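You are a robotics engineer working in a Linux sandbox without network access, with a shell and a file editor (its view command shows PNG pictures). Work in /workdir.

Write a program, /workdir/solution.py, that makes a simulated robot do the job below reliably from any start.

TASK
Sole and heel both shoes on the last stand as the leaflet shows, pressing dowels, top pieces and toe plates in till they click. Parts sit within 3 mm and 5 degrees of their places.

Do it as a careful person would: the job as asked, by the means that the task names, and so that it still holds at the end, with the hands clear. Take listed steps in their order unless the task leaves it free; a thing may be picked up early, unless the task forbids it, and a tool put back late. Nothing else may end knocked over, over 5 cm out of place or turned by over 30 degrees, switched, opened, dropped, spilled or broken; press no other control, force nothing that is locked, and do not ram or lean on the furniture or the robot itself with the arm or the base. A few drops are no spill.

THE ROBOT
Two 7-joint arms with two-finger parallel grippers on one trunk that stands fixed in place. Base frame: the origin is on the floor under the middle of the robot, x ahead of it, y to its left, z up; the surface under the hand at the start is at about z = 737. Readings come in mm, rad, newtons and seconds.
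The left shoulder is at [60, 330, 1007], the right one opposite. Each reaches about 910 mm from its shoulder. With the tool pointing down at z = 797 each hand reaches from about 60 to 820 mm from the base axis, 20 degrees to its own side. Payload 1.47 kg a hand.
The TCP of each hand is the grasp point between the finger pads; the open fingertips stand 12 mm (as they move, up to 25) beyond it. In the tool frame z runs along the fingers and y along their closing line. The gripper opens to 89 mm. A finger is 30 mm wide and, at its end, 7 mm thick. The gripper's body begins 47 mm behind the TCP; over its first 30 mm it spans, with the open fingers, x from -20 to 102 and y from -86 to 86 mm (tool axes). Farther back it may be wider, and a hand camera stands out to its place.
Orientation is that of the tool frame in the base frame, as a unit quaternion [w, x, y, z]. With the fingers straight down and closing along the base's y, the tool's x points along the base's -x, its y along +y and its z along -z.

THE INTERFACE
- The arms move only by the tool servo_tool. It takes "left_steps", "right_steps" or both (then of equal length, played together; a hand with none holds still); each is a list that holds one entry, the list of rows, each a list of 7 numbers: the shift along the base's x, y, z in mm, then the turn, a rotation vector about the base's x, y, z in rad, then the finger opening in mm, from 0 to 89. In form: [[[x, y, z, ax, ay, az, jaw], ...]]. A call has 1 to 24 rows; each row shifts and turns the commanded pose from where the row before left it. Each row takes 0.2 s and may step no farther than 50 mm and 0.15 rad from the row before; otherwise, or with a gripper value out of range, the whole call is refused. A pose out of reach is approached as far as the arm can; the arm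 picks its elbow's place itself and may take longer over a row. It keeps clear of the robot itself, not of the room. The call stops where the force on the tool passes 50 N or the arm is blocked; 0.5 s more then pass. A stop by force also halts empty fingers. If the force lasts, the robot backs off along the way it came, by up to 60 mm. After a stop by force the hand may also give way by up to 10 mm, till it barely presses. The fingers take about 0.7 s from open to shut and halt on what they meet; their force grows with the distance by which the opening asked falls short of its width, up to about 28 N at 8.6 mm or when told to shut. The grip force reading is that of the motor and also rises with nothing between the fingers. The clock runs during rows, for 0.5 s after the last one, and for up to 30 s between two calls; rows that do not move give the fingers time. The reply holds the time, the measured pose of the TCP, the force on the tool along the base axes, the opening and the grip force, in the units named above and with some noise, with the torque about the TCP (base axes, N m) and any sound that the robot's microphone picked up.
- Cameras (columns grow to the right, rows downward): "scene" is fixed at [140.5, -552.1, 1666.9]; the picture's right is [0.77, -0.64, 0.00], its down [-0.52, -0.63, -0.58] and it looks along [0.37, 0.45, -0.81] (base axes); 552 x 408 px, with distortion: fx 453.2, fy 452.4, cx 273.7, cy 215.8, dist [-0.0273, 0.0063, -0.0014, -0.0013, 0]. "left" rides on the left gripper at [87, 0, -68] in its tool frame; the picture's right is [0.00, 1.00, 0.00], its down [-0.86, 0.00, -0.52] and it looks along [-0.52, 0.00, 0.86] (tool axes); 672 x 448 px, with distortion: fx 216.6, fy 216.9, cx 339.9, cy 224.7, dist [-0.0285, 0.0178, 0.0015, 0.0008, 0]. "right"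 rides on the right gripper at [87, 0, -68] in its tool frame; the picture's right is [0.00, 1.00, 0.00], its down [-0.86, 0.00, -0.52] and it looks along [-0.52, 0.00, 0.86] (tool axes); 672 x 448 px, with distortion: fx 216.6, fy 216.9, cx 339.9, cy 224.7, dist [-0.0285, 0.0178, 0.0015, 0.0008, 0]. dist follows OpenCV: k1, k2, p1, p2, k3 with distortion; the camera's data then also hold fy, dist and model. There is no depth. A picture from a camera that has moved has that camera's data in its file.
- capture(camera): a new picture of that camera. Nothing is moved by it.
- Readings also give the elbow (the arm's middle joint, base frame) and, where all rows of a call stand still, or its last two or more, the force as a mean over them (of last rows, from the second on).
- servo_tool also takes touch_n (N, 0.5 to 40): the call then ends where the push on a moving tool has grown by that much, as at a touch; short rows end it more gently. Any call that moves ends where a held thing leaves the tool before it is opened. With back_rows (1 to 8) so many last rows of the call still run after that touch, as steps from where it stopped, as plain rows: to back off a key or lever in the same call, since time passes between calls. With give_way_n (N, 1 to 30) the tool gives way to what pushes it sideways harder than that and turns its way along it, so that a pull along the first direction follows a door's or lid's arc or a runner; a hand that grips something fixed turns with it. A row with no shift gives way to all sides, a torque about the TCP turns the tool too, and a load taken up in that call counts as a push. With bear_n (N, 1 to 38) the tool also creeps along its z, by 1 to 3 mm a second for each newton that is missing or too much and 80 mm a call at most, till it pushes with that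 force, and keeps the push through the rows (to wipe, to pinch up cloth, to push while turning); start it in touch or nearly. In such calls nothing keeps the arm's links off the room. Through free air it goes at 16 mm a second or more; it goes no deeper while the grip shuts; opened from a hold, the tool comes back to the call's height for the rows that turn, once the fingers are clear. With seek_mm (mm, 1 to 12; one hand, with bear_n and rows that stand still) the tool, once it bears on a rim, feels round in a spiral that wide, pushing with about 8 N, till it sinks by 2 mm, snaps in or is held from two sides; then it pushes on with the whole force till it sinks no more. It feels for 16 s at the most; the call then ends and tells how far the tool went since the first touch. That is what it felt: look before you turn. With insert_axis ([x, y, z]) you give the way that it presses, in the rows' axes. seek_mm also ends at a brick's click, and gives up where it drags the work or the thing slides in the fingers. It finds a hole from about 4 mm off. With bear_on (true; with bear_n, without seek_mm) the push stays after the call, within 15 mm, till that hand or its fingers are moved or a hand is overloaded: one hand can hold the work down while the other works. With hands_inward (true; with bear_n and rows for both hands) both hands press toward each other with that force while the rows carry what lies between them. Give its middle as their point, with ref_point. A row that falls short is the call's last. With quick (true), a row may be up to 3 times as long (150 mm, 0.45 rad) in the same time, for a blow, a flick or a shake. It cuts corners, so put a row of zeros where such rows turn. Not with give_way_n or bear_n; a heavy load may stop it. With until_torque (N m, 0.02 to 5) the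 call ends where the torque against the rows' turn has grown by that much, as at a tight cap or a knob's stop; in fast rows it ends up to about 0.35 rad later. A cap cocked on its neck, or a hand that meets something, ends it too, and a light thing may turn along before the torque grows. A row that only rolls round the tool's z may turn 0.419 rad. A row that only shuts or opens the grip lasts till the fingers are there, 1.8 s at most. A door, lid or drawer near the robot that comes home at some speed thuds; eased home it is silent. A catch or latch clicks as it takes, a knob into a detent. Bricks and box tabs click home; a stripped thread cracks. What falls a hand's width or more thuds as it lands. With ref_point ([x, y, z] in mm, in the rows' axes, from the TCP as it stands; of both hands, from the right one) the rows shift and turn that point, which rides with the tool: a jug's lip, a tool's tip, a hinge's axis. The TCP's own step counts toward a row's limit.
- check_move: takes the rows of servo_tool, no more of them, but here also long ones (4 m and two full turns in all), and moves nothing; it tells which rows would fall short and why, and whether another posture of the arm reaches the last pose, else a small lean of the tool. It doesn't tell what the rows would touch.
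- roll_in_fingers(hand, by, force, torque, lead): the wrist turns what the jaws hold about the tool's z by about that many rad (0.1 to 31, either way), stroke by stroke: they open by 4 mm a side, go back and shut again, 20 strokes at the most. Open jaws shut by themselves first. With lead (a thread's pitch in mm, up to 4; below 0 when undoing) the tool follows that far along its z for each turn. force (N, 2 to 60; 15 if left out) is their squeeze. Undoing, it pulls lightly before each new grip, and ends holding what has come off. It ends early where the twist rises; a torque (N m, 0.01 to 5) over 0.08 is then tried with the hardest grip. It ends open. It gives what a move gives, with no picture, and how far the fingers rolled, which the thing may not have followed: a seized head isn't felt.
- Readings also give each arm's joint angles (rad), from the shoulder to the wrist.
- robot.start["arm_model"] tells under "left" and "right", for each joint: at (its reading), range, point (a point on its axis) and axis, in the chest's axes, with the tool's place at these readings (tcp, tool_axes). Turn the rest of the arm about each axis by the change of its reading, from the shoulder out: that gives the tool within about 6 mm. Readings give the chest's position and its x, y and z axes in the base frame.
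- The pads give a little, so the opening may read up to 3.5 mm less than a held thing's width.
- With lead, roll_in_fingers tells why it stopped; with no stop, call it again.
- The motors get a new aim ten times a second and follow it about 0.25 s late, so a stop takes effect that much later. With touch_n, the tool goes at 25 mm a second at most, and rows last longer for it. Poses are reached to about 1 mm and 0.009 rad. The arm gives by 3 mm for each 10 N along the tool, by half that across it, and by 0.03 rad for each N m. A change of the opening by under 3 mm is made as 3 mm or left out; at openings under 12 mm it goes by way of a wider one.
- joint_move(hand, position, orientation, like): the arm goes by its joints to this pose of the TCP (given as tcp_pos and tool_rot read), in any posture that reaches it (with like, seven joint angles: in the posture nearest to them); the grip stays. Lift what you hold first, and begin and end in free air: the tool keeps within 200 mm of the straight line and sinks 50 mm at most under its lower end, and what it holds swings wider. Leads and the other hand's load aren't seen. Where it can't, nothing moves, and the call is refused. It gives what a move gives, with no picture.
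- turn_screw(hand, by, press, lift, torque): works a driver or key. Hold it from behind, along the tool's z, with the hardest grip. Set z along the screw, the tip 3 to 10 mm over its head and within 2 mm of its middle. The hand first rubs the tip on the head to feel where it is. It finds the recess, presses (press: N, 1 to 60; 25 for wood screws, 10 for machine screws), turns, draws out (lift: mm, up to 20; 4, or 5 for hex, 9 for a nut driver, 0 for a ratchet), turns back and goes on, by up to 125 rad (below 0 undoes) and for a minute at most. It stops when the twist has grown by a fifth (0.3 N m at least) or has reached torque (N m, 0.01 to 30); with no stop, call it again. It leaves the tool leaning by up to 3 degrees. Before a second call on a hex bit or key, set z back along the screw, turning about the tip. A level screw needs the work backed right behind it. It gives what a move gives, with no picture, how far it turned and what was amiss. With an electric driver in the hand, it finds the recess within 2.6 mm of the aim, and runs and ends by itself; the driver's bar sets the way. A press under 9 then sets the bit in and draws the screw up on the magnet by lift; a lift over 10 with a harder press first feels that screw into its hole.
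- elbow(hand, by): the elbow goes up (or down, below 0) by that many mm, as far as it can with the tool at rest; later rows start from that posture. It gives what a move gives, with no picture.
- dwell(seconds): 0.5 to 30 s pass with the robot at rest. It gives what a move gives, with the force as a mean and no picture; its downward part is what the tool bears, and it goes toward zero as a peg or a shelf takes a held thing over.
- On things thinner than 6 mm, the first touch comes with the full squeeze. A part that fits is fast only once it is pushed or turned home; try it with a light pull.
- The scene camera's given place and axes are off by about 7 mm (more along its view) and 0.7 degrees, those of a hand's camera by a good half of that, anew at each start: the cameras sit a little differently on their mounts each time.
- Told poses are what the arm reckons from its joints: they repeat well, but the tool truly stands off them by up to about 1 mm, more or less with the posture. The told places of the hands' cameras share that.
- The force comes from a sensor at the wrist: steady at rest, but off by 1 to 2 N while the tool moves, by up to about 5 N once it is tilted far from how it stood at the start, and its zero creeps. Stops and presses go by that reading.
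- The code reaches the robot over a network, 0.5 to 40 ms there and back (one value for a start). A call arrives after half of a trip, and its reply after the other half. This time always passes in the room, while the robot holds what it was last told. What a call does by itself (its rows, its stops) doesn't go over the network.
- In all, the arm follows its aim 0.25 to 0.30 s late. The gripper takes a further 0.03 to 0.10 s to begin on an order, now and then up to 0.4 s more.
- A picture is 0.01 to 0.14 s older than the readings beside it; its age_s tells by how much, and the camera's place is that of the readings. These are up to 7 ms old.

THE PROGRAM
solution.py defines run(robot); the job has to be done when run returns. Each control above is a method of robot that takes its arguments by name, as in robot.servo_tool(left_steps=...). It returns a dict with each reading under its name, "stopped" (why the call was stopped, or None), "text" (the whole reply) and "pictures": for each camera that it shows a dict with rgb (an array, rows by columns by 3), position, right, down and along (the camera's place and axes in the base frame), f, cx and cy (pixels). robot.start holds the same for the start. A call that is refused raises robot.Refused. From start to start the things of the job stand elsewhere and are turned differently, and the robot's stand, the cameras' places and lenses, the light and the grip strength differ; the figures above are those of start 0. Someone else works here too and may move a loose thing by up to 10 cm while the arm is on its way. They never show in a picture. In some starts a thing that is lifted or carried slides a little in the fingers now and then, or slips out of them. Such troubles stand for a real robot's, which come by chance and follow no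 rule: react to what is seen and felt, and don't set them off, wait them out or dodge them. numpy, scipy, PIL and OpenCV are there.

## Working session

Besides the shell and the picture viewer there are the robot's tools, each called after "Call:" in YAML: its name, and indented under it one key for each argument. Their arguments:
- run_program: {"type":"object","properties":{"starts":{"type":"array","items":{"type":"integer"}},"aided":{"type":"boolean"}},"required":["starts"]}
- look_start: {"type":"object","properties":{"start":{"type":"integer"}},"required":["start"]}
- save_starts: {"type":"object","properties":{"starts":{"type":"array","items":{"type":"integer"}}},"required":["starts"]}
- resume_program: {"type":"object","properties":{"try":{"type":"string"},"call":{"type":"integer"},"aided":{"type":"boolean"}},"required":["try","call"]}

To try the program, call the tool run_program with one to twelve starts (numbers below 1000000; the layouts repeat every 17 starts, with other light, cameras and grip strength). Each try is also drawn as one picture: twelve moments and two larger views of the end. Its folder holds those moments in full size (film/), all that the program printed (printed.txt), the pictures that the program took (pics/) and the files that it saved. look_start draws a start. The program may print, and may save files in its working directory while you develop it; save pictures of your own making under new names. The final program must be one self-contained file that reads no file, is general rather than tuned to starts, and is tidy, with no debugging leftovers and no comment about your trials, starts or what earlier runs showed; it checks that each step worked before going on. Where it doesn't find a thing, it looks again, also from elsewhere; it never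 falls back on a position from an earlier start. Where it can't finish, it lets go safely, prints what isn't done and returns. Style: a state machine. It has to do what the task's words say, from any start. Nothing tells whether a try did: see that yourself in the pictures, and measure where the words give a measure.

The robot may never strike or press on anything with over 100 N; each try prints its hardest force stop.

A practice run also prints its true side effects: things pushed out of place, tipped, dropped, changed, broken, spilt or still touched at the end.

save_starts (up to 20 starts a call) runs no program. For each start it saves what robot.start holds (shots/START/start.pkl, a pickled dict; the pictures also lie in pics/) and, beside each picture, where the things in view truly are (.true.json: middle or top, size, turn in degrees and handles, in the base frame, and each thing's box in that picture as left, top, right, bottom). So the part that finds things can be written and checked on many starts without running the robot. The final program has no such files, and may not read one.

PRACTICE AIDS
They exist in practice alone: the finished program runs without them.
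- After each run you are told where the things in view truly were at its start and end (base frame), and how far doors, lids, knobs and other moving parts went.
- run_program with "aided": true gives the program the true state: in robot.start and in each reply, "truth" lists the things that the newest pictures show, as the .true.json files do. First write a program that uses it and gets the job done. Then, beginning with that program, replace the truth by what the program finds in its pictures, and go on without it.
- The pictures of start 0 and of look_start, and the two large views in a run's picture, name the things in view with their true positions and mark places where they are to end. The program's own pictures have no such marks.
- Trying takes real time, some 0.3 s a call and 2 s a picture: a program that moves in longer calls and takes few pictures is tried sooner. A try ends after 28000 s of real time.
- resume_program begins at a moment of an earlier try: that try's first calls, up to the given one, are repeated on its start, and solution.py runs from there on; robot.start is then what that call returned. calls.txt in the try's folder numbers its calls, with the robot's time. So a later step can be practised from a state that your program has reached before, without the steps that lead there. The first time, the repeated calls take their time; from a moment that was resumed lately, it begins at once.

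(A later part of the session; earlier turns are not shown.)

View /workdir/v/a.png

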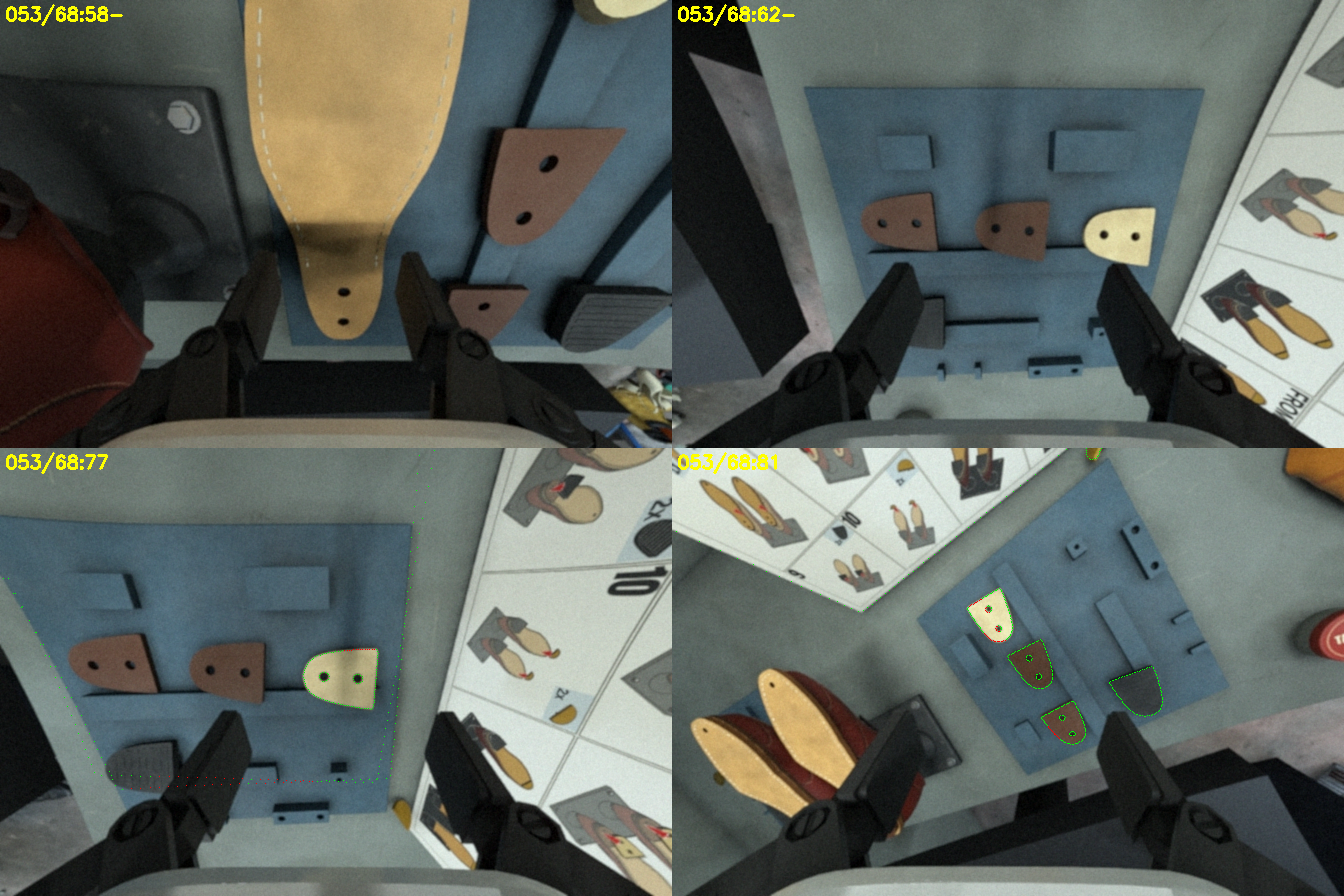

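```bash
cd /workdir && wc -l src/*.py && cat src/f_job.py
```

```text
   118 src/a_geometry.py
   294 src/b_shapes.py
   471 src/c_vision.py
   286 src/d_arm.py
   462 src/e_bench.py
   635 src/f_job.py
  2266 total
# ---------------------------------------------------------------- the job

# A step of the leaflet on one shoe: the part's place in the shoe's axes, how far it slides along
# its z to get there, and whether it has to click.
Step = namedtuple("Step", "side shape place entry clicks")

# Where to look for a missing part: a point in the stand's axes, and the camera's lean from there.
SEARCH_ROUND = [
    ((130, 90, -115), (0, 1.2)), ((130, -90, -115), (0, -1.2)), ((60, 450, -115), (0, 0)),
    ((60, -450, -115), (0, 0)), ((300, 130, -115), (0, 0)), ((260, -200, -115), (0, 0)),
    ((-40, 200, -115), (0, 0)), ((-40, -200, -115), (0, 0)), ((270, 420, -115), (0, 0)),
    ((220, -450, -115), (0, 0)), ((-40, 0, -115), (-0.4, 0)), ((210, 0, -115), (0.7, 0)),
    ((100, 0, 12), (0, 0)), ((130, 280, -110), (0, 0)), ((110, -280, -110), (0, 0))]
MOST_SETBACKS = 13                        # in any one step


def leaflet_steps():
    """Every step, on both shoes before the next; the shoes take turns to be first."""

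    def stages(side):
        toe = frame(TOE_HOLE[0], MIRROR[side] * TOE_HOLE[1], RISE + 9)
        return [[Step(side, SHANK, frame(87, 0, rise(87), pitch=-SLOPE), 3.5, False)],
                [Step(side, CORKS[side], frame(z=RISE), 4.0, False)],
                [Step(side, DOWEL, frame(x, 0, 7), 13.0, True) for x in DOWEL_HOLES],
                [Step(side, SOLES[side], frame(z=5), 27.0, False)],
                [Step(side, DARK_LIFT, frame(z=11), 22.0, False)],
                [Step(side, PALE_LIFT, frame(z=17), 16.0, False)],
                [Step(side, DARK_LIFT, frame(z=23), 10.0, False)],
                [Step(side, TOP_PIECE, frame(z=32), 4.5, True)],
                [Step(side, TOE_PLATE, toe, 12.0, True)]]

    steps = []
    for number, (right, left) in enumerate(zip(stages("right"), stages("left"))):
        steps += left + right if number % 2 else right + left
    return steps


class Job:
    """The state machine: each state is a method that returns the next state."""

    def __init__(self, robot):
        self.link = Link(robot)
        self.arms = {side: Arm(self.link, side) for side in ("left", "right")}
        self.steps = leaflet_steps()
        self.bench = self.arm = self.hold = None
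        self.errand = None                # what is to be done with the part once it is gripped
        self.held = None                  # the pose of the part in the tool's axes
        self.place = None                 # where it is to be inserted, in the shoe's axes
        self.target = None                # the same in the base frame, as last seen
        self.failures = []                # the hold of each setback in this step
        self.visited = []                 # the eye points from which its part has been looked for
        self.unsurveyed = []              # the sides of the bench that have to be looked over
        self.wary = False                 # whether the last way was barred
        self.presses = 0

    def run(self, state):
        while state:
            try:
                state = state()
            except Setback as setback:
                print("Setback:", setback)
                state = self.recover

    # -- helpers

    @property
    def step(self):
        return self.steps[0]

    @property
    def part(self):
        return self.hold.part

    @property
    def shoe(self):
        return shoe_on(self.arm.stand, self.step.side)

    @property
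    def normal(self):
        return (self.shoe @ self.step.place)[:3, 2]

    @property
    def entry(self):
        """The pose down to which the part is brought in the fingers."""
        return self.shoe @ self.step.place @ frame(z=min(self.step.entry, 7) - 1)

    @property
    def pegged(self):
        """Whether a peg leads the part to its place; the others are dropped into pockets."""
        return self.step.entry > 4

    @property
    def soled(self):
        return any(part.shape is SOLES[self.step.side] for part in self.bench.fitted)

    def loose(self, shape):
        return [part for part in self.bench.loose if part.shape is shape]

    def missing(self):
        """The shapes of which fewer are known than needed."""
        needed = [step.shape for step in self.steps]
        return [shape for shape in dict.fromkeys(needed) if len(self.loose(shape)) < needed.count(shape)]

    def holding(self):
        """Whether the part is in the fingers; in a makeshift grip it may have turned to a narrower side."""
        if self.held is None:
            return False
        grip = self.hold.grip
        return max(grip.width - 5.5 if grip.at else 0, 2.5) < self.arm.opening < grip.width + 3.5

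    def times_failed(self, hold):
        """How often this hold has failed in this step; another by the same grip counts as half."""
        return sum(1 if (other.arm, other.manner[:2]) == (hold.arm, hold.manner[:2]) else 0.5
                   for other in self.failures if other and other.grip[:3] == hold.grip[:3])

    def travel(self, goal, step=32.0):
        """Take the hand to a pose by a free way; where it can't get there, take it back."""
        arm, carrying = self.arm, self.held is not None
        load = apply(self.held, self.part.shape.cloud[::3]) if carrying else None
        obstacles = self.bench.obstacles(self.part if carrying else None)
        start = arm.tool
        for _ in range(3):
            arm.aim = arm.tool
            poses, tight = route(arm, goal, obstacles, load)
            if tight: print("tight")  # DEBUG
            stopped = arm.move(poses, step, rest=1, **({"touch_n": 10} if tight or self.wary else {}))
            push = arm.reading("contact_force")
            self.wary = bool(stopped) or norm(push) > 8
            if norm(push) > 8:
                arm.move([shifted(arm.tool, 15 * unit(push))])
                raise Setback("the hand has met something")
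            if step > 30:
                arm.raise_elbow()
            if stopped not in (None, FELL_SHORT):
                raise Setback(stopped)
            if arm.miss(goal) < 8:
                return
        arm.move(route(arm, start, obstacles, load)[0], touch_n=6)
        arm.move([arm.within_reach(shifted(arm.tool, max((arm.rest - arm.tool)[2, 3], 0) * UP))], touch_n=6)
        if clearance(arm, arm.tool, arm.jaw, obstacles, load) > 70:
            arm.unwind()
        raise Setback("the arm does not get there")

    def use(self, arm):
        """Bring the other arm to rest, and this one into an easy posture if it has wound itself up."""
        if self.arm not in (None, arm):
            self.travel(self.arm.rest)
        self.arm = arm
        if abs(arm.joints[[0, 2, 4]]).max() > 110:
            self.travel(arm.rest)
            arm.unwind()

    def look(self):
        return self.arm.look(self.bench.fixtures())

    def scan(self, point, distance, direction=UP):
        """Two views of a point from either side of a direction, or none where the arm can't."""
        arm = self.arm
        aside = unit(np.cross(UP, point - arm.shoulder + 1e4 * direction))
        tools = [viewpoint(arm, point, point + distance * unit(direction + way * aside),
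                           self.bench.obstacles()) for way in (-0.25, 0.25)]
        if any(tool is None for tool in tools):
            return []
        arm.jaw, views = WIDE_OPEN, []
        for tool in sorted(tools, key=lambda t: norm(t[:3, 3] - arm.tool[:3, 3])):
            self.travel(tool)
            views.append(self.look())
        return views

    def next_lookout(self):
        """The point and the eye of the next look for the step's part: leads first, then a round."""
        bench, shape = self.bench, self.step.shape
        known = [part for part in bench.loose + bench.fitted if part.shape is shape]
        leads = ((lead.point, lead.point + lead.distance * open_side(lead.point, bench.fixtures()))
                 for lead in bench.leads if lead.shape is shape
                 and all(norm(lead.point - part.centre) > 25 for part in known))
        rounds = (apply(bench.stand, [point, point + distance * unit(np.r_[lean, 1.0])])
                  for distance in (230, 300) for point, lean in SEARCH_ROUND)
        for point, eye in itertools.chain(leads, rounds):
            if all(norm(eye - other) > 45 for other in self.visited):
                return point, eye
        return None

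    def errands(self, part):
        """What may be done with a part, the shortest detour first: its cost, its kind and the ways."""
        shape, entry, arms, obstacles = part.shape, self.entry, self.arms.values(), self.bench.obstacles(part)
        takes = takes_by(shape.grips, arms, part)
        if not self.pegged and shape.apart(part.pose, self.shoe @ self.step.place) < 3.5:
            raised = ways_to_hold(takes, Part(shape, entry), obstacles, [entry])
            yield 0, "press", (hold._replace(part=part) for hold in raised)
        yield 0, "insert", ways_to_hold(takes, part, obstacles, [entry])
        if shape is not DOWEL:
            rolled = takes_by(shape.grips, arms, part, (-7, -4, 4, 7))
            yield 40, "insert", ways_to_hold(rolled, part, obstacles, [entry])
        if shape not in SOLES.values():
            ball, heel = self.shoe @ frame(160, 0, RISE + 5 * self.soled), self.shoe @ frame(16, 0, 32)
            stops = stopovers(arms, part, obstacles, entry, [ball, heel] if shape is TOE_PLATE else [ball])
            if shape is not TOE_PLATE or tilt_of(part.pose) > 110:
                takes += takes_by(END_GRIPS.get(shape, []), arms, part)
            yield 120, "set down", ways_to_hold(takes, part, obstacles, stops)
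            if shape is TOE_PLATE:
                askew = [entry @ frame(yaw=yaw) for yaw in range(45, 360, 45)]
                yield 180, "insert", ways_to_hold(takes, part, obstacles, askew)
            makeshifts = list(makeshift_takes(arms, part, obstacles))
            yield 180, "set down", ways_to_hold(makeshifts, part, obstacles, stops)
            rest = min((49, -53, 180) if shape is TOE_PLATE else shape.rests,
                       key=lambda pitch: tilt_of(part.pose @ frame(pitch=-pitch)))
            stops = [shifted(shape.lying(ball, yaw, rest), 8 * UP) for yaw in range(0, 360, 45)]
            yield 280, "set down", ways_to_hold(takes + makeshifts, part, obstacles,
                                                [stop for stop in stops if shape.apart(stop, part.pose) > shape.radius])
        yield 280, "slide", ways_to_slide(arms, part, self.bench, entry)
        for rank, other in enumerate(self.bench.neighbours(part)):
            takes, spots = takes_by(other.shape.grips, arms, other), self.bench.free_spots(other, part)
            yield 330 + 50 * rank, "set down", ways_to_hold(takes, other, self.bench.obstacles(other), spots)

    def seen_shoe(self, view, pose):
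        """The shoe's pose as a view shows it, in which the part is at the given pose."""
        side, soled = self.step.side, self.soled
        view.hide([apply(pose, self.part.shape.cloud)])
        mark, offset = (SOLES[side], frame(z=5)) if soled else (SHOES[side], frame())
        slack = [1, 1, 0.6, 0.2, 0.2, 1 if soled else 0.3]
        seen = surest(fit(mark, [view], self.shoe @ offset @ frame(yaw=yaw), slack, 3)
                      for yaw in ((0, -1.5, 1.5) if soled else (0,)))
        return seen.pose @ inverse(offset) if seen.quality > 0.75 and seen.seen > 0.2 else self.shoe

    def lose_part(self):
        """Forget where the part is, and look for it first where it may have fallen."""
        bench, part = self.bench, self.part
        if self.held is not None:
            part.pose, self.held = self.arm.tool @ self.held, None
        high, low = np.r_[part.centre[:2], bench.stand[2, 3] + 15], np.r_[part.centre[:2], bench.level + 12]
        leads = [Lead(part.shape, low, 200), Lead(part.shape, low, 290)]
        if part.centre[2] > high[2] - 30 and bench.fixtures().distance(high[None]) < 60:
            leads.insert(0, Lead(part.shape, high, 170))
        bench.loose.remove(part)
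        bench.leads, self.visited = leads + bench.leads, []

    def let_go(self):
        self.part.pose, self.held = self.arm.tool @ self.held, None
        self.arm.ease_jaw(self.hold.opening)
        self.arm.draw_back(self.hold.grip.bite + 16)

    def lay_down(self, pose):
        """Bring the part over a pose, lower it till it touches, and let it go."""
        arm, goal = self.arm, pose @ inverse(self.held)
        self.travel(arm.within_reach(shifted(goal, 30 * UP)))
        arm.settle(shifted(goal, 20 * UP), touch_n=4)
        arm.move([shifted(goal, -11 * UP)], step=1.5, touch_n=4)
        self.let_go()

    def shove(self, tool, way):
        """Set the shut fingers down at a pose, and push along a level way."""
        arm = self.arm
        arm.ease_jaw(0)
        if arm.move([tool], step=2, touch_n=3):
            arm.draw_back(1)
        arm.move([shifted(arm.aim, way)], step=3, touch_n=10)
        arm.draw_back(20)

    # -- states

    def find_stand(self):
        """Find the shoes in the hand cameras' pictures; where they don't show, look from elsewhere."""
        sightings = []
        for arm in self.arms.values():
            if self.failures:
                shift = [220 + 25 * len(self.failures), 130 * MIRROR[arm.side], 80]
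                arm.move(arm.sweep(arm.tool, shifted(DOWN, arm.shoulder + shift)), rest=1)
            view = arm.look()
            plane = frame(550, 0, arm.shoulder[2] - 140)
            sightings += [fit(STAND, [view], guess, [20, 20, 15, 0.7, 0.7, 8], 14)
                          for guess in sheet_guesses(STAND, view, plane, 330, np.arange(0, 360, 6), 2)]
        best = surest(sightings)
        if best is None or best.quality < 0.65:
            raise Setback("the shoes are not in sight")
        self.bench = Bench(frame(*best.pose[:3, 3], yaw_of(best.pose)))
        for arm in self.arms.values():
            arm.room = self.bench.fixtures()
        self.arm = self.arms["right"]
        return self.calibrate

    def calibrate(self):
        """Look at the shoes from four sides and touch one, to learn how the camera truly sits."""
        arm = next(arm for arm in self.arms.values() if arm.stand is None)
        self.use(arm)
        stand, sightings = self.bench.stand, []
        bearing = np.degrees(np.arctan2(*(stand[:3, 3] - arm.shoulder)[1::-1]))
        arm.jaw = WIDE_OPEN
        for x, y, twist, pitch in ((20, 80, 100, 0), (160, 60, 0, -25), (90, 0, -100, -20), (20, -10, 0, 0)):
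            point = apply(shoe_on(stand, arm.side), (x, MIRROR[arm.side] * y, 0))
            tool = frame(yaw=bearing + MIRROR[arm.side] * twist, pitch=pitch) @ DOWN
            self.travel(arm.within_reach(shifted(tool, point - apply(tool, (10, 0, 125)))))
            view = arm.look()
< truncated lines 302-338 >
...d:
            return self.survey
        if any(arm.stand is None for arm in self.arms.values()):
            return self.calibrate
        if self.step.shape in self.missing() and self.next_lookout():
            return self.search
        return self.plan if self.loose(self.step.shape) else self.give_up

    def search(self):
        point, eye = self.next_lookout()
        self.visited.append(eye)
        self.use(min(self.arms.values(), key=lambda arm: norm(eye - arm.shoulder)))
        views = self.scan(point, norm(eye - point), unit(eye - point))
        if views:
            self.bench.follow_mats(views)
            self.bench.note_parts(self.missing(), views, point, 200, strayed=True)
        return self.find

    def plan(self):
        """Choose a part, where to bring it and how to hold it."""
        shape, bench = self.step.shape, self.bench
        parts = self.loose(shape)
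        parts = [part for part in parts if part.centre[2] > bench.level + 80] or parts
        best, self.hold = np.inf, None
        for part in parts:
            for detour, errand, holds in self.errands(part):
                for hold in holds if detour < best else []:
                    cost = detour + hold.cost + 40 * self.times_failed(hold)
                    if cost < best:
                        best, self.hold, self.errand = cost, hold, errand
                if best < detour + 110:
                    break
        if self.hold is None:
            for part in parts:
                bench.loose.remove(part)
                bench.leads.insert(0, Lead(shape, part.centre, 150))
            raise Setback(f"there is no way to take the {shape.name}")
        self.part.pose = self.hold.pick
        self.place = self.step.place @ inverse(self.entry) @ self.hold.put
        self.use(self.hold.arm)
        return self.approach

    def approach(self):
        """Look at the part from beside its grip and from just over it."""
        arm, hold, part = self.arm, self.hold, self.part
        obstacles, beside = self.bench.obstacles(part), lookout(hold, self.bench.obstacles())
        if beside is None:
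            views = self.scan(part.centre, 170, open_side(part.centre, obstacles)) or [self.look()]
        else:
            arm.jaw = hold.opening
            self.travel(beside)
            views = [arm.look(obstacles)]
        seen = fit(part.shape, views, part.pose, [5, 5, 2, 1, 1, 8], 5)
        if seen.quality > 0.6:
            arm.jaw = hold.opening
            self.travel(arm.within_reach(seen.pose @ hold.tool @ frame(z=-hold.grip.bite - 14)), step=14)
            closer = fit_resting(part.shape, views + [arm.look(obstacles)], seen.pose, 3)
            seen = seen if seen.quality > 0.8 and 0.55 < closer.quality < seen.quality - 0.17 else closer
        if seen.quality <= 0.6:
            self.lose_part()
            raise Setback(f"the {part.shape.name} is not where it was")
        part.pose = seen.pose
        if angle_between(seen.pose[:3, 2], hold.pick[:3, 2]) > 20:
            self.hold = None
            raise Setback(f"the {part.shape.name} does not lie as it seemed to")
        self.hold, self.target, self.presses = hold._replace(pick=seen.pose), self.shoe @ self.place, 0
        return {"slide": self.slide, "press": self.inspect}.get(self.errand, self.grasp)

    def grasp(self):
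        arm, hold = self.arm, self.hold
        if arm.settle(hold.pick @ hold.tool, touch_n=5) and arm.miss(hold.pick @ hold.tool) > 0.6 * hold.grip.bite:
            arm.draw_back(10)
            raise Setback("the fingers do not get round the part")
        self.held = inverse(arm.tool) @ hold.pick
        self.held[1, 3] = inverse(hold.tool)[1, 3]
        arm.ease_jaw(max(hold.grip.width - 12, 0))
        if not hold.grip.at:              # the tips go deeper as they follow a part that turns between them
            arm.move([arm.aim @ frame(z=tip_reach(max(arm.opening, 18)) - tip_reach(18))], step=2)
            arm.ease_jaw(0)
        if self.holding():
            arm.move(way_to_lift(arm, self.part, self.bench), step=8)
        if not self.holding():
            raise Setback("the grip has missed")
        return self.carry

    def slide(self):
        """Push the part along the bench with shut fingers; its mat may be dragged along."""
        hold, part, bench = self.hold, self.part, self.bench
        way = (part.shape.centre(hold.put) - part.centre) * [1, 1, 0]
        self.shove(hold.pick @ hold.tool, way)
        part.pose = shifted(part.pose, way)
        for side, mat in bench.mats.items():
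            if norm(mat[:3, 3] - part.centre) < 220 + part.shape.radius:
                bench.loose = [other for other in bench.loose
                               if other is part or abs(apply(inverse(mat), other.centre)).max() > 165]
                self.unsurveyed.append(side)
        return self.start_afresh

    def carry(self):
        if self.errand != "insert":
            return self.set_down
        over = shifted(self.shoe @ self.place, (self.step.entry + 16) * self.normal)
        self.travel(self.arm.within_reach(over @ inverse(self.held)))
        return self.align

    def set_down(self):
        self.lay_down(self.hold.put)
        return self.start_afresh

    def start_afresh(self):
        if self.part.shape is self.step.shape:
            self.lose_part()
        self.hold = None
        return self.recover

    def align(self):
        """See how the part sits in the fingers and where its place is, in one picture."""
        arm, shape = self.arm, self.part.shape
        view = self.look()
        if not self.holding():
            raise Setback(f"the {shape.name} has left the fingers")
        if shape is not DOWEL:
            squash = min(arm.opening / self.hold.grip.width, 1) if shape is TOP_PIECE else 1
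            seen = fit_held(shape, view, arm.tool, self.held, self.hold.grip.bite, squash)
            if seen.quality < 0.5:
                raise Setback(f"the {shape.name} sits badly in the fingers")
            if shape.apart(seen.pose, self.held) > 1.2: print("slid", (arm.tool @ (seen.pose - self.held))[:3] @ np.r_[shape.middle, 1], turn_vector(seen.pose @ inverse(self.held)))  # DEBUG
            self.held = seen.pose
        self.target = self.seen_shoe(view, arm.tool @ self.held) @ self.place
        return self.insert

    def insert(self):
        """Lower the part into its place; feel round for the hole where it stays on the rim."""
        arm, step, normal = self.arm, self.step, self.normal
        goal = self.target @ inverse(self.held)

        def short():
            return (arm.tool - goal)[:3, 3] @ normal

        def stuck():
            return self.pegged and short() > 3 and self.holding()

        self.link.clicks = 0
        arm.settle(shifted(goal, (step.entry + 2.5) * normal), touch_n=6)
        arm.move([shifted(goal, (step.entry - 5) * normal)], step=1, touch_n=4)
        inward = -arm.outward(goal) * (step.shape is DOWEL)       # a tight fit makes the arm give outward
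        for _ in range(2):
            if stuck():
                arm.move([shifted(goal, (short() - 3) * normal + 0.8 * inward),
                          shifted(goal, -3 * normal + 2 * inward)], step=2, touch_n=8)
        if stuck() and short() < step.entry - 2 and step.shape is TOE_PLATE:
            goal = self.shoe @ self.place @ inverse(self.held)    # the pin draws the sole's toe along
            arm.move([shifted(goal, (short() + 1) * normal), shifted(goal, -3 * normal)], step=1, touch_n=8)
            print("drawn", round(short(), 1))  # DEBUG
        if stuck() and short() < step.entry - 2:
            print("wiggle", round(short(), 1))  # DEBUG
            arm.bear(11)
            arm.bear(1)
        if stuck() and short() > step.entry - 6:
            print("seek", round(short(), 1))  # DEBUG
            reach = 5 if short() > step.entry - 2 else 2
            arm.move([], rest=3, bear_n=10, seek_mm=reach, insert_axis=(-normal).tolist())
            arm.bear(1)
        print("short", self.part.shape.name, round(short(), 1))  # DEBUG
        if not self.holding() or short() > (0.75 * step.entry if self.pegged else step.entry + 4):
            arm.draw_back(step.entry + 10)
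            raise Setback(f"the {step.shape.name} does not go in")
        return self.release

    def release(self):
        part = self.part
        self.let_go()
        if part.shape is not DOWEL:
            return self.inspect
        if self.hold.grip is not DOWEL.grips[0]:
            part.pose = self.target
            holds = ways_to_hold(takes_by(DOWEL.grips[:1], [self.arm], part), part, self.bench.fixtures(), [part.pose])
            self.hold = min(holds, key=lambda hold: hold.cost, default=self.hold)
            self.target = DOWEL.twin_near(self.target, self.hold.put)
        return self.press

    def inspect(self):
        """See where the part has come to lie; one that lies far off is taken up again."""
        part, shape = self.part, self.part.shape
        if shape is TOE_PLATE:
            views = self.scan(part.centre, 150) or [self.look()]
            seen = surest(fit(shape, views, self.target @ frame(z=1, yaw=yaw), [2, 2, 2, 0.3, 0.3, 10], 4)
                          for yaw in (0, -15, 15))
        elif self.pegged:
            views = [self.look()]
            seen = fit(shape, views, self.target, [3, 3, 2, 0.3, 0.3, 4], 5)
        else:
            views = [self.look()]
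            seen = surest(fit(shape, views, self.target @ frame(*shift), [3, 3, 1, 3, 3, 4], 5)
                          for shift in ((0, 0, 0), (4, 0, 2), (-4, 0, 2), (0, 4, 2), (0, -4, 2)))
        self.target = shape.twin_near(self.seen_shoe(views[-1], seen.pose) @ self.step.place, seen.pose)
        print("seen", round(seen.quality, 2), shape.centre(seen.pose) - shape.centre(self.target), turn_vector(seen.pose @ inverse(self.target)))  # DEBUG
        if seen.quality < (0.78 - 0.04 * len(self.failures) if shape is TOE_PLATE else 0.5) and not self.link.clicks:
            self.lose_part()
            raise Setback(f"the {shape.name} is not in its place")
        part.pose = seen.pose
        askew = abs(yaw_of(inverse(self.target) @ seen.pose))
        if shape is TOE_PLATE and askew > 2.0 + 0.3 * len(self.failures):
            self.hold = None
            raise Setback(f"the {shape.name} sits askew")
        off = norm((part.centre - shape.centre(self.target))[:2])
        return self.nudge if off > 2.5 - 0.7 * self.presses and not self.pegged else self.press

    def nudge(self):
        """Push a part that rides on the rim of its pocket in, by its raised edge."""
        arm, shape = self.arm, self.part.shape
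        off = (self.part.centre - shape.centre(self.target)) * [1, 1, 0]
        way, raised = -unit(off), Part(shape, self.target @ frame(z=self.step.entry))
        holds = ways_to_hold(pushes([arm], raised, way), raised, self.bench.fixtures(), [raised.pose])
        for hold in sorted(holds, key=lambda hold: hold.cost + 0.3 * arm.miss(hold.pick @ hold.tool))[:1]:
            behind, arm.jaw = shifted(hold.pick @ hold.tool, off - 2 * way), 0.0
            print("nudge", off, round(hold.cost), round(180 - tilt_of(behind)))  # DEBUG
            self.travel(arm.within_reach(shifted(behind, 15 * UP)))
            self.shove(behind, 7.5 * way - off)
        return self.press

    def press(self):
        """Press the part home with the fingertips, and feel how high it stands."""
        arm, part, hold, clicks = self.arm, self.part, self.hold, self.step.clicks
        spread = 0.0 if clicks else max(hold.grip.width - 18, 0)
        on_top = hold.grip._replace(width=spread, bite=0.1)
        home = self.target @ tool_on(part.shape, on_top, hold.manner._replace(roll=0))

        def height():
            return (arm.tool - home)[:3, 3] @ self.normal

        if height() < 8:
            arm.draw_back(14 - height())
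        arm.jaw = spread
        if arm.miss(home) > 35 or norm(turn_vector(home @ inverse(arm.tool))) > 15:
            self.travel(arm.within_reach(shifted(home, 18 * UP)))
        arm.move([shifted(home, 14 * UP)], rest=4)
        arm.aim = blend(arm.aim, arm.tool, 0.8)
        arm.move([shifted(home, -6 * UP)], step=2, touch_n=4)
        felt = height()
        print("before", round(height(), 1))  # DEBUG
        absent, cocked = felt < -2, part.shape is DOWEL and felt > 8.5
        if clicks and not (absent or cocked):
            arm.push_till_click()
            if arm.load: print("pressed", self.link.clicks, arm.load, round(height(), 1))  # DEBUG
        seated = self.link.clicks and height() < 2.2 if clicks else not absent and felt < 1.2 + 0.15 * self.presses
        if not (clicks or seated or absent):
            arm.rub(self.target @ inverse(part.pose) @ arm.tool, 3 + 3 * self.presses)
            print("rubbed", round(height(), 1))  # DEBUG
        arm.draw_back(14)
        if seated:
            return self.next_step
        self.presses += 1
        if absent:
            self.lose_part()
        if absent or cocked or self.presses > (2 if clicks else 3):
            raise Setback(f"the {part.shape.name} does not go home")
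        arm.jaw = hold.opening
        arm.move([arm.within_reach(shifted(home, 22 * UP))], rest=3)
        return self.press if part.shape is DOWEL else self.inspect

    def next_step(self):
        self.part.pose = self.shoe @ self.step.place
        self.bench.loose.remove(self.part)
        self.bench.fitted.append(self.part)
        self.steps.pop(0)
        self.hold, self.failures, self.visited = None, [], []
        return self.find if self.steps else self.finish

    def recover(self):
        """Go on from where a setback has left things."""
        self.failures.append(self.hold)
        if len(self.failures) > MOST_SETBACKS:
            return self.give_up
        if self.holding():
            if sum(other is self.hold for other in self.failures) > 1:
                self.hold, self.errand = self.hold._replace(put=self.hold.pick), "set down"
            return self.carry
        if self.held is not None:
            self.let_go()
            self.lose_part()
        self.hold = None
        return self.find if self.bench else self.find_stand

    def give_up(self):
        print("Not done:", ", ".join(f"{step.shape.name} ({step.side} shoe)" for step in self.steps))
        if self.holding():
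            with contextlib.suppress(Setback):
                self.lay_down(self.hold.pick)
        if self.holding():
            with contextlib.suppress(Setback):
                self.arm.aim = self.arm.tool
                self.arm.move([shifted(self.arm.tool, -200 * UP)], step=4, touch_n=4)
                self.let_go()
        return self.finish

    def finish(self):
        with contextlib.suppress(Setback):
            if self.arm:
                self.travel(self.arm.rest)
        return None


def run(robot):
    job = Job(robot)
    job.run(job.find_stand)
```

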